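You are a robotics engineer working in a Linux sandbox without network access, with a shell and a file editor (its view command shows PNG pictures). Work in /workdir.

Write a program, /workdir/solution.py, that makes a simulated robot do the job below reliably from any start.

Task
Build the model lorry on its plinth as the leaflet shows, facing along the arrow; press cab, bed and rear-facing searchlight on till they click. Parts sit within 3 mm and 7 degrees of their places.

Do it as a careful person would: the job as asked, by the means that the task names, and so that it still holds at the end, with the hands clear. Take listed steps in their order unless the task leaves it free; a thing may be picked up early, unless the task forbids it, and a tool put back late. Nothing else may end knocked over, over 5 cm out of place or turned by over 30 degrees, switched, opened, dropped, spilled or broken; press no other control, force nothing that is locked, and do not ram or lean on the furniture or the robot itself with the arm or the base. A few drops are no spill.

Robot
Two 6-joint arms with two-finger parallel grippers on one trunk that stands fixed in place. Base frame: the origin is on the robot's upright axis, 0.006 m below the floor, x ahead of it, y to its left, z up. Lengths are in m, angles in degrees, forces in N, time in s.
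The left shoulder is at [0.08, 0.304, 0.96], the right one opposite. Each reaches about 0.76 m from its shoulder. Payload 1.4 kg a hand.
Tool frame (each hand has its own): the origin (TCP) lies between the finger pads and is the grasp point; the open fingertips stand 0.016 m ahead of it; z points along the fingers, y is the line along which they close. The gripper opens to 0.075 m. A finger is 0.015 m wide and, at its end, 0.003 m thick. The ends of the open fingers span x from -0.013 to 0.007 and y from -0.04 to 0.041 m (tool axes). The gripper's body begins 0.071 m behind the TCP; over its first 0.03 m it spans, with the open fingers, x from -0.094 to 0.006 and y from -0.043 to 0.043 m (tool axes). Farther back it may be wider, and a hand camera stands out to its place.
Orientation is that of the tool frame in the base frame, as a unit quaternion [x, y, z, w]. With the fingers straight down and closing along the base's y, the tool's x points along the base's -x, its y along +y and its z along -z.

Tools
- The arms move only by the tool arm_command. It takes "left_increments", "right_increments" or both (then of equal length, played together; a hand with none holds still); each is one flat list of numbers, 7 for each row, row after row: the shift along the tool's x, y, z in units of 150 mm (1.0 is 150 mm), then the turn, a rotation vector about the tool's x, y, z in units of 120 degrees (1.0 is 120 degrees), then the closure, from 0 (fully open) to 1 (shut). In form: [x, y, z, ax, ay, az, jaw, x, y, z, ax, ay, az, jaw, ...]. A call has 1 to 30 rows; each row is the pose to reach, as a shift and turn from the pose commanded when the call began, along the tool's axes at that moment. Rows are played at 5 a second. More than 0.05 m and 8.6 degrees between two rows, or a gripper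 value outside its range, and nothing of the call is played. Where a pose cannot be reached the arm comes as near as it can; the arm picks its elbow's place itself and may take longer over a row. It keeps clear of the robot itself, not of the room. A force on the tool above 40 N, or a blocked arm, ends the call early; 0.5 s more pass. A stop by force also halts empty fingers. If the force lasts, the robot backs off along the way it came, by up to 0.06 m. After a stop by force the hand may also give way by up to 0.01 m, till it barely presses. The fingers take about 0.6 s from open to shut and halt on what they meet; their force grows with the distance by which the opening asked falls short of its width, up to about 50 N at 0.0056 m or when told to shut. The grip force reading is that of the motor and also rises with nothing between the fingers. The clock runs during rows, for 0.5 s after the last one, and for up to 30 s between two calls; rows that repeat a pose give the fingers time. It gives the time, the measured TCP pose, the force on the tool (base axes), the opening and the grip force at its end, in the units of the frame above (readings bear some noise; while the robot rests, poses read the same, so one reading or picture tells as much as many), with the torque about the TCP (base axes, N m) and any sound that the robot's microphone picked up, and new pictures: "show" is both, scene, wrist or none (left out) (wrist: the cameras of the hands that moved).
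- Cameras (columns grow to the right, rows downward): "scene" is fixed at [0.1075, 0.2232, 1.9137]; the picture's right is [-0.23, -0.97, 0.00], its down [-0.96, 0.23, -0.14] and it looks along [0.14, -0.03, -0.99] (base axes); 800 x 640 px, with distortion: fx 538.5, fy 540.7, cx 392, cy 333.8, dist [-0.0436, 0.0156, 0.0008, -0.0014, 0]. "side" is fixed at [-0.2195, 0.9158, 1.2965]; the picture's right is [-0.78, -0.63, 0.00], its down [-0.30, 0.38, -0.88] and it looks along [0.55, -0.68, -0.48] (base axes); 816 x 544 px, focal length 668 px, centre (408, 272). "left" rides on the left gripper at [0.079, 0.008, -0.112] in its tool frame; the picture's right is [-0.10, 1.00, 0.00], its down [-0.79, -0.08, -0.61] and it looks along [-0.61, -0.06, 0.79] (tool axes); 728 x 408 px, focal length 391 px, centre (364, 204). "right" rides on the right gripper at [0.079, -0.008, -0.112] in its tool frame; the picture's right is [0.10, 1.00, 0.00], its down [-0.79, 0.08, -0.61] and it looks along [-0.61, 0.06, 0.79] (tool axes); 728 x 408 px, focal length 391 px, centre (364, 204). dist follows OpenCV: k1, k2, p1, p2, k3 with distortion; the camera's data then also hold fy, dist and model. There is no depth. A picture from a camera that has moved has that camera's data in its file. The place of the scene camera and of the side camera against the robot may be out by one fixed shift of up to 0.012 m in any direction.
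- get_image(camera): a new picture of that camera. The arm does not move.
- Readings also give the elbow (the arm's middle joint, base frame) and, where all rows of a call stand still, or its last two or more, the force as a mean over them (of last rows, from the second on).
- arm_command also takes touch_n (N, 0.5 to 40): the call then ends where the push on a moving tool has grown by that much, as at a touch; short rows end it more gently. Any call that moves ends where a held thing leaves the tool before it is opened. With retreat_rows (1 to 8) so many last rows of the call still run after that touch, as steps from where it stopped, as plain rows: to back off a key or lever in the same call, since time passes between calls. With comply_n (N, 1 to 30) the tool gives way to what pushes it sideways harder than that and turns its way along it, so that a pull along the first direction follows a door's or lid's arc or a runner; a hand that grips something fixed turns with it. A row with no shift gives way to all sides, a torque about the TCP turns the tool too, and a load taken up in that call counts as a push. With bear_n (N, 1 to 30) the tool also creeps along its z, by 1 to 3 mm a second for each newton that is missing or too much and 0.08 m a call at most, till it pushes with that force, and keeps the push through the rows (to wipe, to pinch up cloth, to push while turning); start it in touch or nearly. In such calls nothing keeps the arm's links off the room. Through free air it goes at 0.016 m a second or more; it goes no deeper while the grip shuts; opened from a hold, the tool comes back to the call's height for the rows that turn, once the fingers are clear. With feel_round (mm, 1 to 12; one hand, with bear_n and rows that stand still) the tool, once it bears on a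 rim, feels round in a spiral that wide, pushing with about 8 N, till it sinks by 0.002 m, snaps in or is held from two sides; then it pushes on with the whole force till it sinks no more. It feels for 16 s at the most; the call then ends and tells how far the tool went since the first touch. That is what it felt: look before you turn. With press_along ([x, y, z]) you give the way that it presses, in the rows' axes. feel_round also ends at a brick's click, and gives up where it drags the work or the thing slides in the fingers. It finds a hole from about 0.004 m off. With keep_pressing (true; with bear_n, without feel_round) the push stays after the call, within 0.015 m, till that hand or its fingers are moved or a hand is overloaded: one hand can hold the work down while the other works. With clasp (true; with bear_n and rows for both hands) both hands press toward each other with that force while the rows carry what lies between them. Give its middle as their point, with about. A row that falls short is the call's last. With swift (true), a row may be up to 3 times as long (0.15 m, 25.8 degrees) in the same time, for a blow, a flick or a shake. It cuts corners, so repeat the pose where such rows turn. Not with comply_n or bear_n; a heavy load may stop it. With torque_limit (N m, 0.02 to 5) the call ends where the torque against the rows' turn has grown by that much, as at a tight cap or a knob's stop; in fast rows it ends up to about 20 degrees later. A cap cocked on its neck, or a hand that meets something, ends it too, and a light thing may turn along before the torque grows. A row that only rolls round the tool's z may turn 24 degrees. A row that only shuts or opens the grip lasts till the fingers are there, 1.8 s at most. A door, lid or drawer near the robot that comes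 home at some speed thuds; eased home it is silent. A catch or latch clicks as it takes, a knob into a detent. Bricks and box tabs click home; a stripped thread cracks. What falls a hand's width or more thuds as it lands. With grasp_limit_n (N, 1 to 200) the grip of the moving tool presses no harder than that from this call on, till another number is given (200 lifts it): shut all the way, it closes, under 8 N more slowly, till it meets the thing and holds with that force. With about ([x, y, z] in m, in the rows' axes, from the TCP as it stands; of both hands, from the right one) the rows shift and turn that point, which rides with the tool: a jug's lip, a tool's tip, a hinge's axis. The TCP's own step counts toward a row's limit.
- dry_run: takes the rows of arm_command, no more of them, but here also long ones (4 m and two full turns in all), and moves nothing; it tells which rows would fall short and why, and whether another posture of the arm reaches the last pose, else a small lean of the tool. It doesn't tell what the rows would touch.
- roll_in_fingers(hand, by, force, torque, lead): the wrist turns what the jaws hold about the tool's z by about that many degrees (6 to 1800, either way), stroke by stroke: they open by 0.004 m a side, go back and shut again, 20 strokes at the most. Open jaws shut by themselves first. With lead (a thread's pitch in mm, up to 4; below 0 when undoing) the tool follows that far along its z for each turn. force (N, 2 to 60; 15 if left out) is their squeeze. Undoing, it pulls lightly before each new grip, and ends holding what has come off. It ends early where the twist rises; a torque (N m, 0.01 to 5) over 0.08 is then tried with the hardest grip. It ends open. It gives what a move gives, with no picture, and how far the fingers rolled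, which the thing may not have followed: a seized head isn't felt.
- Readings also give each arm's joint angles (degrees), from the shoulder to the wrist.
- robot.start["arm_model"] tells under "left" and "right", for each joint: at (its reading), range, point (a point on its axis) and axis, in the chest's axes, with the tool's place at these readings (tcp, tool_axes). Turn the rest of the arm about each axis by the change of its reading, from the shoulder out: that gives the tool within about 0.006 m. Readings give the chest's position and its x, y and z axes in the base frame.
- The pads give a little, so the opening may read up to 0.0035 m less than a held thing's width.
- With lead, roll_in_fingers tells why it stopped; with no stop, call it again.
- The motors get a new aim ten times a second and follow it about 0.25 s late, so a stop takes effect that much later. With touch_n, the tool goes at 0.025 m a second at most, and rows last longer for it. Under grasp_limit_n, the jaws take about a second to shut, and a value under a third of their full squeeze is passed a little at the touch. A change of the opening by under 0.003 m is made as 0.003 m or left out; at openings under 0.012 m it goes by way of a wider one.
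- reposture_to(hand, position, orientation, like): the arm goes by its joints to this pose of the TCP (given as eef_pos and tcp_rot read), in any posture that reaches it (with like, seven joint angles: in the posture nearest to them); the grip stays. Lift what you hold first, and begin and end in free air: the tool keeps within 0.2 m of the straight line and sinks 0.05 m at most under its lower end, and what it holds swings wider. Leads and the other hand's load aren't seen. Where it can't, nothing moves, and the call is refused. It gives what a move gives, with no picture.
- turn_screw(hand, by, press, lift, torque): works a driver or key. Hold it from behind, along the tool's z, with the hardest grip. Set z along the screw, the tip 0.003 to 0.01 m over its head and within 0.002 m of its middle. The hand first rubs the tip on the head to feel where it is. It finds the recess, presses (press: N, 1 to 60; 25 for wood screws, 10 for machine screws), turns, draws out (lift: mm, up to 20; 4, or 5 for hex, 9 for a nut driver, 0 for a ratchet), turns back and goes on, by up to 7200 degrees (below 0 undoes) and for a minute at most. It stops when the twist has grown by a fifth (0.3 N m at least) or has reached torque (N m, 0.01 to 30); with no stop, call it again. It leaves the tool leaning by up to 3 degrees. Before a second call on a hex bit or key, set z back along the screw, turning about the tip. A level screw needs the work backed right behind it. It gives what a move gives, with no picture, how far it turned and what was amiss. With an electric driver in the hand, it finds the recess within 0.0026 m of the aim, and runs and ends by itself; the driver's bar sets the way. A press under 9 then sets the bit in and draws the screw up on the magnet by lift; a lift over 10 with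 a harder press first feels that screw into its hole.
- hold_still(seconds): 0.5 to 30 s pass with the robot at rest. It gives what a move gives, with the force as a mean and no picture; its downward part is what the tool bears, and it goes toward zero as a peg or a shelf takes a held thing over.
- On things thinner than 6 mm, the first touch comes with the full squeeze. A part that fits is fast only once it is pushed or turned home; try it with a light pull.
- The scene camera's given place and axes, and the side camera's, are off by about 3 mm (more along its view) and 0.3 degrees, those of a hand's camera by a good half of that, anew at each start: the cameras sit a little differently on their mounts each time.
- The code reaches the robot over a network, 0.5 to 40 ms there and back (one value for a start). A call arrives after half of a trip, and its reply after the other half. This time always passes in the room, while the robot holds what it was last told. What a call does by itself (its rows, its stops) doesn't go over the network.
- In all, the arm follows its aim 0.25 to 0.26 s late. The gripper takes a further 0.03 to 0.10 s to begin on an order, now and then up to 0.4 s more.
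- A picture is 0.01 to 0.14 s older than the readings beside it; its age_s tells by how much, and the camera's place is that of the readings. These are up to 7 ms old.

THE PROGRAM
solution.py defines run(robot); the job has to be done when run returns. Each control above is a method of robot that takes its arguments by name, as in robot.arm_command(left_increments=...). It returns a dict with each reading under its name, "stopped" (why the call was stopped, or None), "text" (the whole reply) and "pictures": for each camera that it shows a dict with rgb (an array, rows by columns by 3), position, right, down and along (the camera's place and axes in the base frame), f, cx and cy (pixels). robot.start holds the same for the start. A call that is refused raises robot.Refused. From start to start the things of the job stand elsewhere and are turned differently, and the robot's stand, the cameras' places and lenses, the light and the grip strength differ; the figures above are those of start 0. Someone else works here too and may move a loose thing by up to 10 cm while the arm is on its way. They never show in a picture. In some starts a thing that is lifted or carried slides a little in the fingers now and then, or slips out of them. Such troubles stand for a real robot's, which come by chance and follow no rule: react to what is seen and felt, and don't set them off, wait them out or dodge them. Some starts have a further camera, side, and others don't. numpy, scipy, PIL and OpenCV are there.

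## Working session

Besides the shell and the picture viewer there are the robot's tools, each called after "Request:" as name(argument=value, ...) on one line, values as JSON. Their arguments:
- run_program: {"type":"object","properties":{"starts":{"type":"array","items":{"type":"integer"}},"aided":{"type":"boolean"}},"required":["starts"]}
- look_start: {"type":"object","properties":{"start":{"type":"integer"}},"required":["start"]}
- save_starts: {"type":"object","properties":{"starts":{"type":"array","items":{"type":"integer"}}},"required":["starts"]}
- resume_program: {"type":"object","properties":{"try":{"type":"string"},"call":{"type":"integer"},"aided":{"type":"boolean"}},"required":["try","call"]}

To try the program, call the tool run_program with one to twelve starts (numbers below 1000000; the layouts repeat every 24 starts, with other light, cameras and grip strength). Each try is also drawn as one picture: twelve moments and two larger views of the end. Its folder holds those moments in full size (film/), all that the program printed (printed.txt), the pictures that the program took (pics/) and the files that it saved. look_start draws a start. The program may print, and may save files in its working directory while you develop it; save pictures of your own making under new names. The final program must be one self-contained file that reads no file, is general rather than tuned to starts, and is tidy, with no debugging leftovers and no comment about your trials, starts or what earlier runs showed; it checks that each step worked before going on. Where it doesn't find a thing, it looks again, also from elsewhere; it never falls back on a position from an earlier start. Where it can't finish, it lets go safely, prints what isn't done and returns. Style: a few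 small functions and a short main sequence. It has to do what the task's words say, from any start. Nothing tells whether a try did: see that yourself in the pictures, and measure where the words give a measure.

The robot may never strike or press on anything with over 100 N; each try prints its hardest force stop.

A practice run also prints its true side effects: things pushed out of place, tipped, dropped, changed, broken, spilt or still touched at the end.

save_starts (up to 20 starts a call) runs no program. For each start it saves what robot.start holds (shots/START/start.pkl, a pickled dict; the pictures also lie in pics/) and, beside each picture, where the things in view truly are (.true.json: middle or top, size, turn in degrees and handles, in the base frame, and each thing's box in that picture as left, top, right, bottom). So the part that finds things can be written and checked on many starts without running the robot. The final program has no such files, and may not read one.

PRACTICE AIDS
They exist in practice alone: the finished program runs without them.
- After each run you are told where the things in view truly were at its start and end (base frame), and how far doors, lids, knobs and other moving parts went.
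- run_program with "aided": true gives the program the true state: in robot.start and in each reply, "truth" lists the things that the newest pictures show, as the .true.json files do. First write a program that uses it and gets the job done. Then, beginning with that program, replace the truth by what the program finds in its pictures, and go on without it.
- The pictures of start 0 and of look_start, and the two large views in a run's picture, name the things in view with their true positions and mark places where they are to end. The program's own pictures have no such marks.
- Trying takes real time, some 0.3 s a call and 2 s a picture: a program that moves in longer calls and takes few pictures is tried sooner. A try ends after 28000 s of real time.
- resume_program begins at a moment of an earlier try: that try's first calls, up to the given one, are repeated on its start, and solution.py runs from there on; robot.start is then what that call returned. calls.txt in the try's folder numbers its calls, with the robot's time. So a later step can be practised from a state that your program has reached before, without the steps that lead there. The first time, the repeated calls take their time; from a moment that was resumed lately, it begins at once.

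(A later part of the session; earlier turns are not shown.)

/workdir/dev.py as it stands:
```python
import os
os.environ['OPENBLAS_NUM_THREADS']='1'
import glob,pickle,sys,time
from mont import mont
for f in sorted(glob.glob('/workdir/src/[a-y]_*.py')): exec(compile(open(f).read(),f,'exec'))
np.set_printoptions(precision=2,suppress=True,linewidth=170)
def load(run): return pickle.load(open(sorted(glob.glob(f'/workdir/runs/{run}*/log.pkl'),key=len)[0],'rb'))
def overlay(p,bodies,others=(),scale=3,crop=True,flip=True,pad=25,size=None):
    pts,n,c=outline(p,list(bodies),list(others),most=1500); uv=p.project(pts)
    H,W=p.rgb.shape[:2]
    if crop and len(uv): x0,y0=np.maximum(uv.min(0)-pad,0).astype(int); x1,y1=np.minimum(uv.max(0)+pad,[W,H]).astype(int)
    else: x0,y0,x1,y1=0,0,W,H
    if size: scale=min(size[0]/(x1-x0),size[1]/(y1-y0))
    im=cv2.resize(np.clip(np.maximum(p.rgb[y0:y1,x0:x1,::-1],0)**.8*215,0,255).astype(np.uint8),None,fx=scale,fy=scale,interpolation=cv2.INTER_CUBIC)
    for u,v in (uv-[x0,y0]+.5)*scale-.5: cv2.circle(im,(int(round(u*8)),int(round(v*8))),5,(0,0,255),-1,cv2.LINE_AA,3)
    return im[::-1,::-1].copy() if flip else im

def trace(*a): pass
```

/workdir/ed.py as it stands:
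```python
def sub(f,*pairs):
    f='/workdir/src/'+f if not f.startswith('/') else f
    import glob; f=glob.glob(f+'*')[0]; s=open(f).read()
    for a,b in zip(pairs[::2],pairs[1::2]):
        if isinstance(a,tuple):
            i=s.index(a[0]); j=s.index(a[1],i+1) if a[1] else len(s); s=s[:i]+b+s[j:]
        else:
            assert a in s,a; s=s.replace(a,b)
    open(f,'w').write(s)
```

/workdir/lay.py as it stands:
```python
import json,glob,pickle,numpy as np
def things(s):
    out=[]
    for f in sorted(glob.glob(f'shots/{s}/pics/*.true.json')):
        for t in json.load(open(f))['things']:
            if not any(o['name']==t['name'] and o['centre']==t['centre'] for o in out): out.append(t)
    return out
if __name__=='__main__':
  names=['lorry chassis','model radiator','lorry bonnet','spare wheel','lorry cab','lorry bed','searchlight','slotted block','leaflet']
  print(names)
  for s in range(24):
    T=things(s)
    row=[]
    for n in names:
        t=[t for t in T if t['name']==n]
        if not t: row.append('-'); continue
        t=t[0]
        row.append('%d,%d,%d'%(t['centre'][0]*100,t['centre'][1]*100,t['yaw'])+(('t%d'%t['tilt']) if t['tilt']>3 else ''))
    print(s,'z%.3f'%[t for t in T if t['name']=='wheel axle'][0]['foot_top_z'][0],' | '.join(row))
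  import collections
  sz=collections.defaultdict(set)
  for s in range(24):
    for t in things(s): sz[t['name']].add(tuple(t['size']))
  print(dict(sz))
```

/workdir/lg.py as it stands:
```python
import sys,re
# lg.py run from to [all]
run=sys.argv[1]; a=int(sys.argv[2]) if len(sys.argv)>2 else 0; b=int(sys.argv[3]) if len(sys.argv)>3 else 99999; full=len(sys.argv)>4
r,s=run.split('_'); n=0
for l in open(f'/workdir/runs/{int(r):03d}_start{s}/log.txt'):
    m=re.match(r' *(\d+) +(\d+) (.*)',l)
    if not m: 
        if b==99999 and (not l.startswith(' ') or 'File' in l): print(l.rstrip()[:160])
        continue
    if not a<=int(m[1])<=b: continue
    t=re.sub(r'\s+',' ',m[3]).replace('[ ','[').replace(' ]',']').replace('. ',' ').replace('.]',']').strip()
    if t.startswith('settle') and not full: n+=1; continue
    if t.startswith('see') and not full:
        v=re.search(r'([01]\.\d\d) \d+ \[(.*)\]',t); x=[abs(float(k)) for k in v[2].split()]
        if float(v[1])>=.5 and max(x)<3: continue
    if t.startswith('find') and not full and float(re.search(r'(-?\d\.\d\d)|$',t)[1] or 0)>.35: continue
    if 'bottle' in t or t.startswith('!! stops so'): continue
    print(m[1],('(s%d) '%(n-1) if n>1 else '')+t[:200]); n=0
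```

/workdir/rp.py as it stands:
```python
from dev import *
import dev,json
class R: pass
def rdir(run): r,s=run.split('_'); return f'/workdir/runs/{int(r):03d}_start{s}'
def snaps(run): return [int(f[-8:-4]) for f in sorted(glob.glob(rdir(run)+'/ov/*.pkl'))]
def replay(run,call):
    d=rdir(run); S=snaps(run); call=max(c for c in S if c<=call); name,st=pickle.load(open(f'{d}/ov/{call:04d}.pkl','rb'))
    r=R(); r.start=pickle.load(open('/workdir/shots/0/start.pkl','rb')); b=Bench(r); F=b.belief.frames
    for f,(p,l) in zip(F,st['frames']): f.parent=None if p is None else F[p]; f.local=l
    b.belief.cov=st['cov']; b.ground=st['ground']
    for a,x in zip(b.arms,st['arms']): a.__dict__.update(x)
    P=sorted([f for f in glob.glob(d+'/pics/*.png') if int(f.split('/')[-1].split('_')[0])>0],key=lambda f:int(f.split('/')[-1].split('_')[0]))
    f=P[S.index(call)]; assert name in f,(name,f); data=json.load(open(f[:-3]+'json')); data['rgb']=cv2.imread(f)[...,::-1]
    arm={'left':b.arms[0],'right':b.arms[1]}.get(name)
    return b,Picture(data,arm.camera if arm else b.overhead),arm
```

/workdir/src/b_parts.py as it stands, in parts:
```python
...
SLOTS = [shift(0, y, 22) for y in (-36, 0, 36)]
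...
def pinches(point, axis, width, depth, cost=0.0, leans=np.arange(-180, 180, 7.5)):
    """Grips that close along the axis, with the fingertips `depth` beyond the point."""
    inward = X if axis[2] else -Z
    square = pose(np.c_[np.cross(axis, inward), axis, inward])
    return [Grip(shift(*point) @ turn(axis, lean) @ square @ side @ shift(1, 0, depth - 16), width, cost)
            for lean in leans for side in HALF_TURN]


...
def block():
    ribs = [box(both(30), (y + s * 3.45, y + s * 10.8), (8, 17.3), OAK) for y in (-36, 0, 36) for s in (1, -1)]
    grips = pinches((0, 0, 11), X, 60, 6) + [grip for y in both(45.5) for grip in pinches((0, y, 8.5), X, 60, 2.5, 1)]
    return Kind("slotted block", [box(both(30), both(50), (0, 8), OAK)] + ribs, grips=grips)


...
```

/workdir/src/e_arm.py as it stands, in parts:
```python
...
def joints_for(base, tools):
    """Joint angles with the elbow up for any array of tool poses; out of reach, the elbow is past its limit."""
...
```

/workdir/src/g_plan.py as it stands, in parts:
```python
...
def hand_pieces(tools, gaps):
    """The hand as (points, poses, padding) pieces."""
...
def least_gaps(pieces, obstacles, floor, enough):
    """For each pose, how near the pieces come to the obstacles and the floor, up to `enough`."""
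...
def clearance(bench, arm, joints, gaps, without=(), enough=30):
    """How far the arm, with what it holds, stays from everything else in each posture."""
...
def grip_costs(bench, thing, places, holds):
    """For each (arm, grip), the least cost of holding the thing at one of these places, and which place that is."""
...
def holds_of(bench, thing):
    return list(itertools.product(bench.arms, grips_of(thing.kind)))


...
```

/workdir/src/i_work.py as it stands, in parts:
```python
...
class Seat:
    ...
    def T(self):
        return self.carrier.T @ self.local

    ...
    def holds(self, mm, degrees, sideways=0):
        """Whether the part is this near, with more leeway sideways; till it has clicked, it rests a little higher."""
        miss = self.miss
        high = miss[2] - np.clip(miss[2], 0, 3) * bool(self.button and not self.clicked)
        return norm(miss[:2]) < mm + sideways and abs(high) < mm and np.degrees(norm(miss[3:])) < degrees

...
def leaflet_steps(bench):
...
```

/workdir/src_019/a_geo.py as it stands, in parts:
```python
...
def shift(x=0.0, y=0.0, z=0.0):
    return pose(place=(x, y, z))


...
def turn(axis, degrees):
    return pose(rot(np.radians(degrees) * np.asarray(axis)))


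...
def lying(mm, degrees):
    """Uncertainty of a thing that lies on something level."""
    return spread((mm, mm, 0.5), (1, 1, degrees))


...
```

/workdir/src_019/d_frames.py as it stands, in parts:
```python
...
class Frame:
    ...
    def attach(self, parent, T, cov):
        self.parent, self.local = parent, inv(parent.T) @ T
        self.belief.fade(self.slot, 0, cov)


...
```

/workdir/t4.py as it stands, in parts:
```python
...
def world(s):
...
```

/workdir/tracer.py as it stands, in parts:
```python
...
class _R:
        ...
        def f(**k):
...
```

```bash
cd /workdir && cat t4.py; python3 lg.py 23_33 845 905 | head -20;  python3 lg.py 23_32 700 880 | head -40; python3 lg.py 23_32 1010 1030 all | head; python3 lg.py 23_49 1020 1145 | head -30
```

```text
import dev
from dev import *
from lay import things
class R: pass
G=[]
dev.trace=lambda k,*a:G.append(a)
NM={'axle':'wheel axle','chassis':'lorry chassis','bed':'lorry bed','cab':'lorry cab','bonnet':'lorry bonnet','radiator':'model radiator'}
PL={5:(490,-90,78),13:(489,64,94),14:(437,245,85),22:(545,-45,85)}
def world(s):
    r=R(); r.start=pickle.load(open(f'shots/{s}/start.pkl','rb')); b=Bench(r); p=Picture(r.start['pictures']['scene'],b.overhead); TT=things(s)
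    bl=b['slotted block']
    for t,y in zip(b.things[-3:],(-36,0,36)): t.attach(bl,shift(0,y,22),lying(1,1))
    for t in b.things[:-3]:
        tr=[x for x in TT if x['name']==NM.get(t.name,t.name)]; z=b.table.T[2,3]
        if t.name=='plinth' and s in PL: t.attach(b.table,shift(*PL[s][:2],z)@turn(Z,PL[s][2])@t.kind.rests[0],lying(1,1))
        elif t.name in('plinth','leaflet','slotted block') or not tr: b.find(p,t,t.kind.rests[:1],least=.2)
        else: x=tr[0]; TT.remove(x); t.attach(b.table,shift(x['centre'][0]*1000,x['centre'][1]*1000,z)@turn(Z,x['yaw']+180)@t.kind.rests[0],lying(1,1))
    b.ground=ConvexHull(np.concatenate([apply(t.T,t.shape.hull.points) for t in b.things if t.parent])[:,:2]).equations
    return b
if __name__=='__main__':
  for s in map(int,sys.argv[1:]):
    b=world(s); P=b['plinth'].T; C=P@shift(0,0,39.7); B=C@shift(-58); out=[]; t0=time.time()
    seq=[(t,P@shift(x,0,21)) for t,x in zip(b.all('axle'),AXLES[::-1])]+[(b['chassis'],C),(b['bonnet'],C@shift(76)),(b['radiator'],C@shift(107.6)),(b['cab'],C@shift(28.35)),(b['bed'],B),(b['spare wheel'],B@shift(-18.7,0,23.7))]
    seq+=[(t,B@shift(2.7,y,30.7)) for t,y in zip(b.all('side board'),(-40.2,40.2))]+[(b['tail board'],B@shift(-54.1,0,30.7)@turn(Z,90)),(b['searchlight'],B@shift(23.5,0,32.1))]
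    for t,g in seq:
        if t.parent:
          try:
            m=plan(b,t,g); _,c,ch=G[-1]; lean=lambda T:np.degrees(np.arccos(-T[2,2].clip(-1,1))); h=ch[-1][0]
            out.append('%s %s%d/%d'%(t.name[:3],''.join(x[0][0].side[0] for x in ch[:1]+ch[1::2]),c,lean((m.end if m.final else grip_costs(b,t,g@t.kind.twins,[h])[1][0])@h[1].tool)+.5))
          except Trouble as e:
            H=list(itertools.product(b.arms,grips_of(t.kind))); out.append(t.name[:3]+' FAIL%.0f,%.0f'%tuple(grip_costs(b,t,T@t.kind.twins,H)[0].min() for T in (t.T,g)))
        t.attach(b['plinth'],g,lying(1,1))
    print(s,'%ds'%(time.time()-t0),' '.join(out),flush=True)
852 see r side board 0.71 142 [-1.4 -0.3 -0 2.4 -7.2 -0.9]
852 see r side board 0.91 178 [-0.7 -1.1 -0.3 2.9 -9 -0.2]
852 doubted
852 see r tail board 0.98 115 [-0.3 -1.4 -1.6 2.8 -8.6 -0.3]
852 SHIFT slotted block inf None
859 PLAN side board 9.0 [('r', 5, 30)]
873 (s7) gripped 4.0 5 [1 -0.3 -0.1 1 -0.5 -0.5]
877 !! heard: thud
877 DROPPED at row 32 of 55
879 TROUBLE the held thing left the tool
886 see l spare wheel 0.00 0 [0 0 0 0 0 0]
891 TROUBLE no way to bring the side board to its place
899 see l spare wheel 0.00 0 [0 0 0 0 0 0]
904 TROUBLE no way to bring the side board to its place
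700 doubted
709 (s6) gripped 3.8 5 [-0 -0.5 -0.5 1.3 -0.1 -0.1]
713 !! heard: thud
713 DROPPED at row 15 of 60
715 TROUBLE the held thing left the tool
724 find s side board 0.15 0.12 0.10 [482.5 -207.9 753] [-0 0 1]
729 find r side board 0.33 0.33 0.16 [482.1 -209.6 752.4] [-0 -0 1]
729 TROUBLE no way to bring the side board to its place
740 TROUBLE no way to bring the side board to its place
752 TROUBLE no way to bring the side board to its place
764 find r side board 0.33 0.31 0.18 [481.6 -202.4 745.7] [0 -0 1]
764 TROUBLE no way to bring the side board to its place
776 find r side board 0.26 0.25 0.20 [472.6 -222.8 762.7] [-0 0 1]
776 PLAN side board 4.7 [('r', 5, 20)]
779 see r side board 0.04 271 [-3.9 -1.5 0.5 -0.4 -0.7 -1.3]
779 TROUBLE the side board is not where it was
793 find r side board 0.35 0.35 0.21 [474.6 -209.7 762.1] [-0 -0 1]
793 PLAN side board 6.0 [('r', 5, 20)]
797 doubted
797 see r side board 0.46 213 [6.8 5.2 -3.1 2.4 0.8 1.9]
800 (s1) see r side board 0.46 263 [-0.7 0.4 0.2 0.4 -0 -0.1]
806 (s3) gripped 3.8 5 [-0.5 -0.8 0.7 -0.8 -0 0.1]
815 doubted
815 see l side board 0.87 216 [0.1 3.5 -5.4 1.2 -0.2 -0.1]
817 see r bed 0.78 488 [0.4 2.3 -3.3 0.1 -0.4 -0.2]
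852 (s30) hover [-0.2 0 17.4 0 -0.2 -0]
854 sunk [0.1 -0.5 16.4 -0 -0.2 -0]
855 shaken [1.4 -0.3 16.1 0.6 -0.3 -0.4]
857 LOWERED side board 0 [0.3 -0.8 15.7 0.5 -0.6 -0.6]
864 (s3) hover [-0 -0.2 18.1 0.3 -0.3 0.3]
866 sunk [-0.4 0.1 10.3 0.8 -0 0.3]
867 bore [-1 -0.5 0.1 -0.4 0.2 -0.1]
869 LOWERED side board 1 [0.2 0.2 0.3 -0.4 0.2 -0.2]
876 PLACED side board [[True, True], [True, True]] lorry [-0.5 0.4 0.2] [0.5 0.2 0.3 0.1 -0 -0.2]
1011 see r searchlight 0.62 515 [0.4 0.2 -0.2 -0 0 0.1]
1014 !! heard: thud
1014 DROPPED at row 47 of 67
1016 TROUBLE the held thing left the tool
1021 see l chassis 0.77 504 [0.4 1.3 0.2 0 0.1 0.1]
1021 see l bonnet 0.73 385 [-0 0.1 0 -0 -0 -0]
1021 see l chassis 0.77 501 [-0.1 0.2 0.2 -0 0 0.1]
1021 see l radiator 0.74 223 [0 -0 -0.1 0 0 -0]
1021 see l bed 0.78 356 [-0 -0.3 0.1 0 0 0]
1021 see l spare wheel 0.78 21 [-0 0 -0 0 -0 -0]
1021 !! heard: thud
1021 DROPPED at row 23 of 34
1023 TROUBLE the held thing left the tool
1038 find r tail board 0.35 0.35 0.14 [464.8 -155.4 753.2] [0 1 0]
1038 see r tail board 0.35 213 [-0 0 -0.1 0 0 -0]
1038 PLAN tail board 23.1 [('r', 28, 45), ('l', 5, 46), ('l', 5, 40)]
1042 doubted
1042 see r tail board 0.70 141 [-4.7 7.4 -4.3 1.9 1.4 -0]
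1060 (s15) gripped 0.0 28 [-1.5 5.3 4 -2.5 -0.1 -1.3]
1060 TROUBLE the grip on the tail board failed
1079 PLAN tail board 30.0 [('r', 28, 55), ('l', 5, 46), ('l', 5, 40)]
1091 (s5) gripped 26.5 28 [0.1 -0.5 -0.9 -0 -0.1 -0]
1100 doubted
1100 see l tail board 0.77 176 [-3.7 -3.6 5.7 12.9 1.9 4.3]
1107 (s3) gripped 4.1 5 [-1.2 -0.3 -0.8 0.2 0 0.2]
1132 (s8) hover [-0.1 -0.4 18 0.3 0.3 -0.1]
1133 sunk [1.3 0.2 15.8 0.4 -0 -0.1]
1134 shaken [1.4 0.1 7.6 0.6 -0.4 -0.2]
1135 bore [0.7 0.7 0.6 -0.1 -0 0.1]
1137 LOWERED tail board 0 [0.3 0.5 0.2 -0.1 0 0.1]
1144 PLACED tail board [[True, True], [True, True]] lorry [-1 0.4 -0.1] [0.5 0.3 0.2 -0.3 1.3 0.2]
```

```bash
cd /workdir && cat > /tmp/c.py <<'EOF'
from rp import *
b,p,arm=replay('23_27',729); seats=leaflet_steps(b); s=seats[9]; t=s.part
free=shift(400,-300,b.table.T[2,3])
for x in (-35,-20,0,20,35):
  for z,d in ((6,6),(9,4)):
    o=[]
    for L in range(-85,86,5):
        g=pinches((x,0,z),Y,5,d,leans=[L])[0]
        c=grip_costs(b,t,s.T@t.kind.twins,[(a,g) for a in b.arms])[0]
        room=least_gaps(hand_pieces((free@SLOTS[0]@g.tool)[None],18),[(b.block.shape,free)],b.table.T[2,3],15)[0]
        if np.isfinite(c).any(): o.append('%d:%.0f/%.0f(%.0f)'%(L,*c,room))
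    print(x,z,*o)
EOF
python3 - < /tmp/c.py
```

```text
-35 6
-35 9
-20 6
-20 9
0 6
0 9
20 6
20 9
35 6 -80:inf/12(-55)
35 9 -80:inf/12(-51)
```

```bash
cd /workdir && cat > /tmp/c.py <<'EOF'
from rp import *
b,p,arm=replay('23_27',729); seats=leaflet_steps(b); s=seats[9]; t=s.part
free=shift(400,-300,b.table.T[2,3])
for caution in (1,.5):
 for a in b.arms: a.caution=caution; a.mishaps=[]
 for rock in (0,-2,-4,-6,-8,-10):
  for x in (-30,0,30):
    o=[]
    for L in range(-65,66,5):
        g=pinches((x,0,6),Y,5,6,leans=[L])[0]
        c=grip_costs(b,t,s.T@turn(X,rock)@t.kind.twins,[(a,g) for a in b.arms])[0]
        room=least_gaps(hand_pieces((free@SLOTS[0]@g.tool)[None],18),[(b.block.shape,free)],b.table.T[2,3],15)[0]
        if np.isfinite(c).any(): o.append('%d:%.0f/%.0f(%.0f)'%(L,*c,room))
    if o: print(caution,rock,x,*o)
EOF
python3 - < /tmp/c.py | sed 's/inf/-/g'
```

```text
1 -6 30 -65:-/9(-13)
1 -8 -30 -60:-/11(2)
1 -8 0 -65:-/9(-13) -60:-/9(2) -55:-/10(2)
1 -8 30 -65:-/8(-13) -60:-/8(2)
1 -10 -30 -65:-/9(-13) -60:-/8(2) -55:-/7(2) -50:-/7(2) -45:-/7(2)
1 -10 0 -65:-/8(-13) -60:-/8(2) -55:-/7(2) -50:-/7(2) -45:9/8(2) 35:-/8(3) 40:-/8(3) 45:-/14(3)
1 -10 30 -65:-/8(-13) -60:-/7(2) -55:-/7(3) -50:-/7(2) 30:-/8(4) 35:-/9(3) 40:-/12(3)
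0.5 -6 0 -65:-/9(-13)
0.5 -6 30 -65:-/8(-13) -60:-/9(2)
0.5 -8 -30 -65:-/10(-13) -60:-/8(2) -55:-/8(2) -50:-/10(2)
0.5 -8 0 -65:-/8(-13) -60:-/7(2) -55:-/7(2) 45:-/13(3)
0.5 -8 30 -65:-/7(-13) -60:-/7(2) -55:-/7(3)
0.5 -10 -30 -65:-/9(-13) -60:-/8(2) -55:-/7(2) -50:-/6(2) -45:-/6(2) -40:-/6(2) 35:-/6(3)
0.5 -10 0 -65:-/8(-13) -60:-/7(2) -55:-/6(2) -50:-/6(2) -45:7/6(2) 30:-/6(3) 35:-/6(3) 40:-/6(3) 45:-/13(3)
0.5 -10 30 -65:-/7(-13) -60:-/7(2) -55:-/6(3) -50:14/6(2) -45:-/8(2) 25:-/6(4) 30:-/6(4) 35:-/7(3) 40:-/11(3)
```

```bash
cd /workdir && cat > /tmp/c.py <<'EOF'
from t4 import *
for s in (3,123):
    print([(x['name'][-5:],np.round(x['centre'],3).tolist()) for x in things(s)][:4])
b=world(3); print(b['plinth'].T[:3,3],b.table.T[2,3]); seats=leaflet_steps(b)
for x in seats[:9]: x.part.attach(x.carrier,x.T,lying(1,1))
s=seats[9]; t=s.part; print(s.T)
H=holds_of(b,t); c,e=grip_costs(b,t,s.T@t.kind.twins,H)
for k in np.nonzero(np.isfinite(c))[0]: print(c[k],H[k][0].side,H[k][1].width,np.degrees(joints_for(H[k][0].base,e[k]@H[k][1].tool)))
for s_ in range(24):
    b=world(s_); P=b['plinth'].T; T=P@shift(-55,-40,70); print(s_,T[:3,3].round(),round(np.degrees(np.arctan2(P[1,0],P[0,0]))),end='; ')
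EOF
python3 - < /tmp/c.py
```

```text
[(' axle', [0.319, 0.488, 0.761]), (' axle', [0.605, 0.239, 0.761]), (' axle', [0.508, 0.607, 0.761]), ('assis', [0.322, 0.323, 0.757])]
[(' axle', [0.319, 0.488, 0.763]), (' axle', [0.605, 0.239, 0.763]), (' axle', [0.508, 0.607, 0.763]), ('assis', [0.322, 0.323, 0.759])]
[480.6  158.45 752.77] 740.0
[[ -0.09  -1.    -0.02 524.4 ]
 [  1.    -0.09  -0.   106.91]
 [  0.    -0.02   1.   823.89]
 [  0.     0.     0.     1.  ]]
8.275214451099707 left 5 [-10.85  44.54  83.03  33.36  47.03  66.08]
3.591185492156362 left 5 [-14.04  45.54  76.98  41.16  36.93  65.66]
3.025664942485771 left 5 [-17.39  48.05  69.53  49.04  27.    64.47]
2.6740078185361815 left 5 [-20.74  52.33  60.11  57.64  17.36  62.73]
3.165237578248589 left 5 [-23.97  58.99  47.35  67.89   8.11  60.52]
4.653690028846318 left 5 [ -18.27   53.05   59.46   66.57   -0.52 -113.46]
3.6537970725500086 left 5 [ -14.91   49.35   68.63   57.61    8.92 -110.36]
6.332325468637748 right 5 [ 30.19  64.63  52.63  25.8  -51.44 -47.34]
0 [476. 166. 824.] 104; 1 [455. -81. 823.] 94; 2 [553. -21. 822.] 94; 3 [524. 107. 823.] 95; 4 [ 582. -141.  822.] 79; 5 [ 518. -152.  822.] 78; 6 [496.  -4. 822.] 95; 7 [623. -79. 823.] 84; 8 [493. -65. 823.] 81; 9 [547. -75. 825.] 79; 10 [503. 117. 823.] 99; 11 [465. -29. 822.] 89; 12 [522. -90. 822.] 85; 13 [533.  12. 822.] 94; 14 [472. 187. 822.] 85; 15 [ 431. -183.  823.] 82; 16 [534. -68. 823.] 91; 17 [495. -25. 823.] 78; 18 [535. -89. 823.] 77; 19 [ 556. -232.  824.] 78; 20 [508. -82. 823.] 103; 21 [570. -50. 824.] 85; 22 [ 580. -103.  822.] 85; 23 [529. -90. 823.] 94; 
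```

```bash
cd /workdir && cat lay.py | head -12; cat > stand.py <<'EOF'
from lay import things
import numpy as np,glob,re
def P(s): return {x['name']:(np.array(x['centre'])*1000,x['yaw']) for x in things(s) if x['name'] not in('wheel axle','side board')}
S=sorted(int(d.split('/')[1]) for d in glob.glob('shots/*'))
for L in range(24):
    a=P(L); o=[]
    for s in S:
        if s%24==L and s!=L:
            b=P(s); k=[n for n in a if n in b]; o.append('%d:%s %.0f'%(s,np.mean([b[n][0]-a[n][0] for n in k],0).round().astype(int),np.median([b[n][1]-a[n][1] for n in k])))
    print(L,*o)
EOF
python3 stand.py
```

```text
import json,glob,pickle,numpy as np
def things(s):
    out=[]
    for f in sorted(glob.glob(f'shots/{s}/pics/*.true.json')):
        for t in json.load(open(f))['things']:
            if not any(o['name']==t['name'] and o['centre']==t['centre'] for o in out): out.append(t)
    return out
if __name__=='__main__':
  names=['lorry chassis','model radiator','lorry bonnet','spare wheel','lorry cab','lorry bed','searchlight','slotted block','leaflet']
  print(names)
  for s in range(24):
    T=things(s)
0 120:[  0   0 -16] 0
1 121:[0 0 6] 0
2 122:[0 0 5] 0
3 123:[0 0 2] 0
4 100:[0 0 8] 0 124:[ 0  0 -3] 0
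5 101:[0 0 6] 0 125:[0 0 2] 0
6 102:[ 0  0 -3] 0 126:[ 0  0 -5] 0
7 103:[-155  -33   -9] 0 127:[-155  -33   -9] 0
8 104:[57 42 13] 0 128:[0 0 0] 0
9 105:[0 0 3] 0 129:[ 0  0 -4] 0
10 106:[ 0  0 10] 0 130:[0 0 9] 0
11 107:[ 0 50  7] 0 131:[0 0 0] 0
12 108:[0 0 3] 0 132:[0 0 9] 0
13 109:[ -94 -106  -12] 0 133:[47 53  2] 0
14 110:[ 0  0 -7] 0 134:[0 0 5] 0
15 111:[0 0 2] 0 135:[0 0 5] 0
16 112:[0 0 2] 0 136:[ 0  0 11] 0
17 113:[ 0  0 10] 0 137:[ 0  0 12] 0
18 114:[0 0 6] 0 138:[0 0 7] 0
19 115:[ 0  0 -6] 0 139:[ 0  0 -3] 0
20 116:[-57 243  -9] 0
21 117:[0 0 1] 0
22 118:[13 48 12] 0
23 119:[ 0  0 -5] 0
```

Request:
save_starts(starts=[1000,1001,1002,1003,1004,1005,1006,1007,1008,1009,1010,1011,1012,1013,1014,1015,1016,1017,1018,1019])

```text
shots/1000: start.pkl, pics/000_scene.true.json, pics/000_right.true.json, pics/000_left.true.json, pics/000_side.true.json
shots/1001: start.pkl, pics/000_scene.true.json, pics/000_right.true.json, pics/000_left.true.json, pics/000_side.true.json
shots/1002: start.pkl, pics/000_scene.true.json, pics/000_right.true.json, pics/000_left.true.json, pics/000_side.true.json
shots/1003: start.pkl, pics/000_scene.true.json, pics/000_right.true.json, pics/000_left.true.json, pics/000_side.true.json
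shots/1004: start.pkl, pics/000_scene.true.json, pics/000_right.true.json, pics/000_left.true.json, pics/000_side.true.json
shots/1005: start.pkl, pics/000_scene.true.json, pics/000_right.true.json, pics/000_left.true.json, pics/000_side.true.json
shots/1006: start.pkl, pics/000_scene.true.json, pics/000_right.true.json, pics/000_left.true.json, pics/000_side.true.json
shots/1007: start.pkl, pics/000_scene.true.json, pics/000_right.true.json, pics/000_left.true.json, pics/000_side.true.json
shots/1008: start.pkl, pics/000_scene.true.json, pics/000_right.true.json, pics/000_left.true.json, pics/000_side.true.json
shots/1009: start.pkl, pics/000_scene.true.json, pics/000_right.true.json, pics/000_left.true.json, pics/000_side.true.json
shots/1010: start.pkl, pics/000_scene.true.json, pics/000_right.true.json, pics/000_left.true.json, pics/000_side.true.json
shots/1011: start.pkl, pics/000_scene.true.json, pics/000_right.true.json, pics/000_left.true.json, pics/000_side.true.json
shots/1012: start.pkl, pics/000_scene.true.json, pics/000_right.true.json, pics/000_left.true.json, pics/000_side.true.json
shots/1013: start.pkl, pics/000_scene.true.json, pics/000_right.true.json, pics/000_left.true.json, pics/000_side.true.json
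shots/1014: start.pkl, pics/000_scene.true.json, pics/000_right.true.json, pics/000_left.true.json, pics/000_side.true.json
shots/1015: start.pkl, pics/000_scene.true.json, pics/000_right.true.json, pics/000_left.true.json, pics/000_side.true.json
shots/1016: start.pkl, pics/000_scene.true.json, pics/000_right.true.json, pics/000_left.true.json, pics/000_side.true.json
shots/1017: start.pkl, pics/000_scene.true.json, pics/000_right.true.json, pics/000_left.true.json, pics/000_side.true.json
shots/1018: start.pkl, pics/000_scene.true.json, pics/000_right.true.json, pics/000_left.true.json, pics/000_side.true.json
shots/1019: start.pkl, pics/000_scene.true.json, pics/000_right.true.json, pics/000_left.true.json, pics/000_side.true.json
```

```bash
cd /workdir && df -h . | tail -1; du -sh shots runs
```

```text
/dev/vda        252G   15G   67G  19% /
554M	shots
13G	runs
```

Request:
save_starts(starts=[1020,1021,1022,1023,1024,1025,1026,1027,1028,1029,1030,1031,1032,1033,1034,1035,1036,1037,1038,1039])

```text
shots/1020: start.pkl, pics/000_scene.true.json, pics/000_right.true.json, pics/000_left.true.json, pics/000_side.true.json
shots/1021: start.pkl, pics/000_scene.true.json, pics/000_right.true.json, pics/000_left.true.json, pics/000_side.true.json
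shots/1022: start.pkl, pics/000_scene.true.json, pics/000_right.true.json, pics/000_left.true.json, pics/000_side.true.json
shots/1023: start.pkl, pics/000_scene.true.json, pics/000_right.true.json, pics/000_left.true.json, pics/000_side.true.json
shots/1024: start.pkl, pics/000_scene.true.json, pics/000_right.true.json, pics/000_left.true.json, pics/000_side.true.json
shots/1025: start.pkl, pics/000_scene.true.json, pics/000_right.true.json, pics/000_left.true.json, pics/000_side.true.json
shots/1026: start.pkl, pics/000_scene.true.json, pics/000_right.true.json, pics/000_left.true.json, pics/000_side.true.json
shots/1027: start.pkl, pics/000_scene.true.json, pics/000_right.true.json, pics/000_left.true.json, pics/000_side.true.json
shots/1028: start.pkl, pics/000_scene.true.json, pics/000_right.true.json, pics/000_left.true.json, pics/000_side.true.json
shots/1029: start.pkl, pics/000_scene.true.json, pics/000_right.true.json, pics/000_left.true.json, pics/000_side.true.json
shots/1030: start.pkl, pics/000_scene.true.json, pics/000_right.true.json, pics/000_left.true.json, pics/000_side.true.json
shots/1031: start.pkl, pics/000_scene.true.json, pics/000_right.true.json, pics/000_left.true.json, pics/000_side.true.json
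shots/1032: start.pkl, pics/000_scene.true.json, pics/000_right.true.json, pics/000_left.true.json, pics/000_side.true.json
shots/1033: start.pkl, pics/000_scene.true.json, pics/000_right.true.json, pics/000_left.true.json, pics/000_side.true.json
shots/1034: start.pkl, pics/000_scene.true.json, pics/000_right.true.json, pics/000_left.true.json, pics/000_side.true.json
shots/1035: start.pkl, pics/000_scene.true.json, pics/000_right.true.json, pics/000_left.true.json, pics/000_side.true.json
shots/1036: start.pkl, pics/000_scene.true.json, pics/000_right.true.json, pics/000_left.true.json, pics/000_side.true.json
shots/1037: start.pkl, pics/000_scene.true.json, pics/000_right.true.json, pics/000_left.true.json, pics/000_side.true.json
shots/1038: start.pkl, pics/000_scene.true.json, pics/000_right.true.json, pics/000_left.true.json, pics/000_side.true.json
shots/1039: start.pkl, pics/000_scene.true.json, pics/000_right.true.json, pics/000_left.true.json, pics/000_side.true.json
```

Request:
save_starts(starts=[1040,1041,1042,1043,1044,1045,1046,1047,1048,1049,1050,1051,1052,1053,1054,1055,1056,1057,1058,1059])

```text
shots/1040: start.pkl, pics/000_scene.true.json, pics/000_right.true.json, pics/000_left.true.json, pics/000_side.true.json
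shots/1041: start.pkl, pics/000_scene.true.json, pics/000_right.true.json, pics/000_left.true.json, pics/000_side.true.json
shots/1042: start.pkl, pics/000_scene.true.json, pics/000_right.true.json, pics/000_left.true.json, pics/000_side.true.json
shots/1043: start.pkl, pics/000_scene.true.json, pics/000_right.true.json, pics/000_left.true.json, pics/000_side.true.json
shots/1044: start.pkl, pics/000_scene.true.json, pics/000_right.true.json, pics/000_left.true.json, pics/000_side.true.json
shots/1045: start.pkl, pics/000_scene.true.json, pics/000_right.true.json, pics/000_left.true.json, pics/000_side.true.json
shots/1046: start.pkl, pics/000_scene.true.json, pics/000_right.true.json, pics/000_left.true.json, pics/000_side.true.json
shots/1047: start.pkl, pics/000_scene.true.json, pics/000_right.true.json, pics/000_left.true.json, pics/000_side.true.json
shots/1048: start.pkl, pics/000_scene.true.json, pics/000_right.true.json, pics/000_left.true.json, pics/000_side.true.json
shots/1049: start.pkl, pics/000_scene.true.json, pics/000_right.true.json, pics/000_left.true.json, pics/000_side.true.json
shots/1050: start.pkl, pics/000_scene.true.json, pics/000_right.true.json, pics/000_left.true.json, pics/000_side.true.json
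shots/1051: start.pkl, pics/000_scene.true.json, pics/000_right.true.json, pics/000_left.true.json, pics/000_side.true.json
shots/1052: start.pkl, pics/000_scene.true.json, pics/000_right.true.json, pics/000_left.true.json, pics/000_side.true.json
shots/1053: start.pkl, pics/000_scene.true.json, pics/000_right.true.json, pics/000_left.true.json, pics/000_side.true.json
shots/1054: start.pkl, pics/000_scene.true.json, pics/000_right.true.json, pics/000_left.true.json, pics/000_side.true.json
shots/1055: start.pkl, pics/000_scene.true.json, pics/000_right.true.json, pics/000_left.true.json, pics/000_side.true.json
shots/1056: start.pkl, pics/000_scene.true.json, pics/000_right.true.json, pics/000_left.true.json, pics/000_side.true.json
shots/1057: start.pkl, pics/000_scene.true.json, pics/000_right.true.json, pics/000_left.true.json, pics/000_side.true.json
shots/1058: start.pkl, pics/000_scene.true.json, pics/000_right.true.json, pics/000_left.true.json, pics/000_side.true.json
shots/1059: start.pkl, pics/000_scene.true.json, pics/000_right.true.json, pics/000_left.true.json, pics/000_side.true.json
```

Request:
save_starts(starts=[1060,1061,1062,1063,1064,1065,1066,1067,1068,1069,1070,1071,1072,1073,1074,1075,1076,1077,1078,1079])

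```text
shots/1060: start.pkl, pics/000_scene.true.json, pics/000_right.true.json, pics/000_left.true.json, pics/000_side.true.json
shots/1061: start.pkl, pics/000_scene.true.json, pics/000_right.true.json, pics/000_left.true.json, pics/000_side.true.json
shots/1062: start.pkl, pics/000_scene.true.json, pics/000_right.true.json, pics/000_left.true.json, pics/000_side.true.json
shots/1063: start.pkl, pics/000_scene.true.json, pics/000_right.true.json, pics/000_left.true.json, pics/000_side.true.json
shots/1064: start.pkl, pics/000_scene.true.json, pics/000_right.true.json, pics/000_left.true.json, pics/000_side.true.json
shots/1065: start.pkl, pics/000_scene.true.json, pics/000_right.true.json, pics/000_left.true.json, pics/000_side.true.json
shots/1066: start.pkl, pics/000_scene.true.json, pics/000_right.true.json, pics/000_left.true.json, pics/000_side.true.json
shots/1067: start.pkl, pics/000_scene.true.json, pics/000_right.true.json, pics/000_left.true.json, pics/000_side.true.json
shots/1068: start.pkl, pics/000_scene.true.json, pics/000_right.true.json, pics/000_left.true.json, pics/000_side.true.json
shots/1069: start.pkl, pics/000_scene.true.json, pics/000_right.true.json, pics/000_left.true.json, pics/000_side.true.json
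shots/1070: start.pkl, pics/000_scene.true.json, pics/000_right.true.json, pics/000_left.true.json, pics/000_side.true.json
shots/1071: start.pkl, pics/000_scene.true.json, pics/000_right.true.json, pics/000_left.true.json, pics/000_side.true.json
shots/1072: start.pkl, pics/000_scene.true.json, pics/000_right.true.json, pics/000_left.true.json, pics/000_side.true.json
shots/1073: start.pkl, pics/000_scene.true.json, pics/000_right.true.json, pics/000_left.true.json, pics/000_side.true.json
shots/1074: start.pkl, pics/000_scene.true.json, pics/000_right.true.json, pics/000_left.true.json, pics/000_side.true.json
shots/1075: start.pkl, pics/000_scene.true.json, pics/000_right.true.json, pics/000_left.true.json, pics/000_side.true.json
shots/1076: start.pkl, pics/000_scene.true.json, pics/000_right.true.json, pics/000_left.true.json, pics/000_side.true.json
shots/1077: start.pkl, pics/000_scene.true.json, pics/000_right.true.json, pics/000_left.true.json, pics/000_side.true.json
shots/1078: start.pkl, pics/000_scene.true.json, pics/000_right.true.json, pics/000_left.true.json, pics/000_side.true.json
shots/1079: start.pkl, pics/000_scene.true.json, pics/000_right.true.json, pics/000_left.true.json, pics/000_side.true.json
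```

Request:
save_starts(starts=[1080,1081,1082,1083,1084,1085,1086,1087,1088,1089,1090,1091,1092,1093,1094,1095,27,40,45,47])

```text
shots/1080: start.pkl, pics/000_scene.true.json, pics/000_right.true.json, pics/000_left.true.json, pics/000_side.true.json
shots/1081: start.pkl, pics/000_scene.true.json, pics/000_right.true.json, pics/000_left.true.json, pics/000_side.true.json
shots/1082: start.pkl, pics/000_scene.true.json, pics/000_right.true.json, pics/000_left.true.json, pics/000_side.true.json
shots/1083: start.pkl, pics/000_scene.true.json, pics/000_right.true.json, pics/000_left.true.json, pics/000_side.true.json
shots/1084: start.pkl, pics/000_scene.true.json, pics/000_right.true.json, pics/000_left.true.json, pics/000_side.true.json
shots/1085: start.pkl, pics/000_scene.true.json, pics/000_right.true.json, pics/000_left.true.json, pics/000_side.true.json
shots/1086: start.pkl, pics/000_scene.true.json, pics/000_right.true.json, pics/000_left.true.json, pics/000_side.true.json
shots/1087: start.pkl, pics/000_scene.true.json, pics/000_right.true.json, pics/000_left.true.json, pics/000_side.true.json
shots/1088: start.pkl, pics/000_scene.true.json, pics/000_right.true.json, pics/000_left.true.json, pics/000_side.true.json
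shots/1089: start.pkl, pics/000_scene.true.json, pics/000_right.true.json, pics/000_left.true.json, pics/000_side.true.json
shots/1090: start.pkl, pics/000_scene.true.json, pics/000_right.true.json, pics/000_left.true.json, pics/000_side.true.json
shots/1091: start.pkl, pics/000_scene.true.json, pics/000_right.true.json, pics/000_left.true.json, pics/000_side.true.json
shots/1092: start.pkl, pics/000_scene.true.json, pics/000_right.true.json, pics/000_left.true.json, pics/000_side.true.json
shots/1093: start.pkl, pics/000_scene.true.json, pics/000_right.true.json, pics/000_left.true.json, pics/000_side.true.json
shots/1094: start.pkl, pics/000_scene.true.json, pics/000_right.true.json, pics/000_left.true.json, pics/000_side.true.json
shots/1095: start.pkl, pics/000_scene.true.json, pics/000_right.true.json, pics/000_left.true.json, pics/000_side.true.json
shots/27: start.pkl, pics/000_scene.true.json, pics/000_right.true.json, pics/000_left.true.json, pics/000_side.true.json
shots/40: start.pkl, pics/000_scene.true.json, pics/000_right.true.json, pics/000_left.true.json, pics/000_side.true.json
shots/45: start.pkl, pics/000_scene.true.json, pics/000_right.true.json, pics/000_left.true.json, pics/000_side.true.json
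shots/47: start.pkl, pics/000_scene.true.json, pics/000_right.true.json, pics/000_left.true.json, pics/000_side.true.json
```

```bash
cd /workdir && cat > stand.py <<'EOF'
from lay import things
import numpy as np,glob,re
def P(s): return {x['name']:(np.array(x['centre'])*1000,x['yaw']) for x in things(s) if x['name'] not in('wheel axle','side board')}
S=sorted(int(d.split('/')[1]) for d in glob.glob('shots/*')); V=[]
for L in range(24):
    a=P(L); o={}
    for s in S:
        if s%24==L:
            b=P(s); k=[n for n in a if n in b]; d=np.mean([b[n][0]-a[n][0] for n in k],0)[:2]
            key=next((q for q in o if np.abs(d-q).max()<3),tuple(d.round().astype(int).tolist())); o.setdefault(key,[]).append(s)
    print(L,*['%d,%d:%dx(%d)'%(*k,len(v),v[0]) for k,v in o.items()]); V+=[v[0] for v in o.values()]
print(len(V),*V); open('variants.txt','w').write(' '.join(map(str,V)))
EOF
python3 stand.py
```

```text
0 0,0:6x(0)
1 0,0:6x(1)
2 0,0:5x(2) 53,-47:1x(1010)
3 0,0:6x(3) 63,-145:1x(27)
4 0,0:7x(4)
5 0,0:5x(5) 27,148:2x(1013)
6 0,0:7x(6)
7 0,0:1x(7) -155,-33:4x(103) -160,-83:2x(1063)
8 0,0:5x(8) 57,42:2x(104)
9 0,0:7x(9)
10 0,0:6x(10) 123,-132:1x(1018)
11 0,0:2x(11) 0,50:4x(107) 50,0:1x(1067)
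12 0,0:7x(12)
13 0,0:3x(13) -94,-106:3x(109) 47,53:1x(133)
14 0,0:6x(14) 49,7:1x(1046)
15 0,0:7x(15)
16 0,0:6x(16) 50,1:2x(40)
17 0,0:7x(17)
18 0,0:7x(18)
19 0,0:7x(19)
20 0,0:2x(20) -57,243:4x(116)
21 0,0:4x(21) -96,58:3x(45)
22 0,0:5x(22) 13,48:1x(118)
23 0,0:6x(23) 153,-40:1x(1079)
41 0 1 2 1010 3 27 4 5 1013 6 7 103 1063 8 104 9 10 1018 11 107 1067 12 13 109 133 14 1046 15 16 40 17 18 19 20 116 21 45 22 118 23 1079
```

```bash
cd /workdir && cat > /tmp/e.py <<'EOF'
from ed import sub
sub('g_','''            gaps = np.array([holds[k][1].opening for k in rows])[np.nonzero(some)[0]]
            room = np.min([clearance(bench, arm, joints_for(arm.base, tools[some] @ shift(0, 0, -back)), gaps, [thing, *bench.arms], 15)
                           for back in (0, 25)], 0)
''','''            shut, opened = np.array([(holds[k][1].width, holds[k][1].opening) for k in rows])[np.nonzero(some)[0]].T
            room = np.min([clearance(bench, arm, joints_for(arm.base, tools[some] @ shift(0, 0, -back)), gaps, [thing, *bench.arms], 15)
                           for back, gaps in ((0, shut), (0, opened), (25, opened))], 0)
''')
EOF
python3 - < /tmp/e.py
cat > mkdb.py <<'EOF'
from rp import *
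DB={}
for d in sorted(glob.glob('runs/0[12]*_start*/ov')):
    r,s=d[5:-3].split('_start'); s=int(s)
    if int(r)<14: continue
    try:
        c=next(int(l.split()[0]) for l in open(d[:-2]+'log.txt') if 'PLAN' in l or 'SHIFT' in l); b,p,a=replay(f'{r}_{s}',c)
    except Exception as e: print(d,repr(e)); continue
    DB.setdefault(s%24,[]).append(dict(run=f'{r}_{s}',z=b.table.T[2,3],T=[t.local if t.parent else None for t in b.things],names=[t.name for t in b.things],errors=[a.errors for a in b.arms]))
pickle.dump(DB,open('db.pkl','wb'))
for L in sorted(DB): print(L,[(x['run'],len(x['errors'][0]),*[n for n,T in zip(x['names'],x['T']) if T is None and 'bottle' not in n]) for x in DB[L][-2:]],end='; ')
EOF
python3 mkdb.py
```

```text
runs/016_start10/ov StopIteration()
runs/017_start0/ov StopIteration()
runs/017_start10/ov StopIteration()
runs/017_start12/ov StopIteration()
runs/017_start15/ov StopIteration()
runs/017_start9/ov StopIteration()
0 [('018_0', 18), ('023_48', 18)]; 1 [('019_25', 18), ('023_49', 18)]; 2 [('014_2', 18), ('019_26', 18)]; 3 [('022_27', 18), ('023_27', 18)]; 4 [('015_4', 18), ('019_28', 18)]; 5 [('014_5', 18), ('022_29', 18)]; 6 [('017_6', 18), ('018_6', 18)]; 7 [('017_7', 18), ('019_31', 18, 'leaflet')]; 8 [('022_32', 18), ('023_32', 18)]; 9 [('022_33', 18), ('023_33', 18)]; 10 [('015_10', 18), ('018_10', 18)]; 11 [('017_11', 18), ('019_35', 18)]; 12 [('019_36', 18)]; 13 [('015_13', 18), ('019_37', 18)]; 14 [('014_14', 18), ('019_38', 18)]; 15 [('018_15', 18)]; 16 [('019_40', 18)]; 17 [('019_41', 18, 'leaflet')]; 18 [('015_18', 18), ('019_42', 18)]; 19 [('014_19', 18), ('019_43', 18)]; 20 [('022_44', 18), ('023_44', 18)]; 21 [('022_45', 18), ('023_45', 18)]; 22 [('022_46', 18)]; 23 [('022_47', 18), ('023_47', 18)]; 
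```

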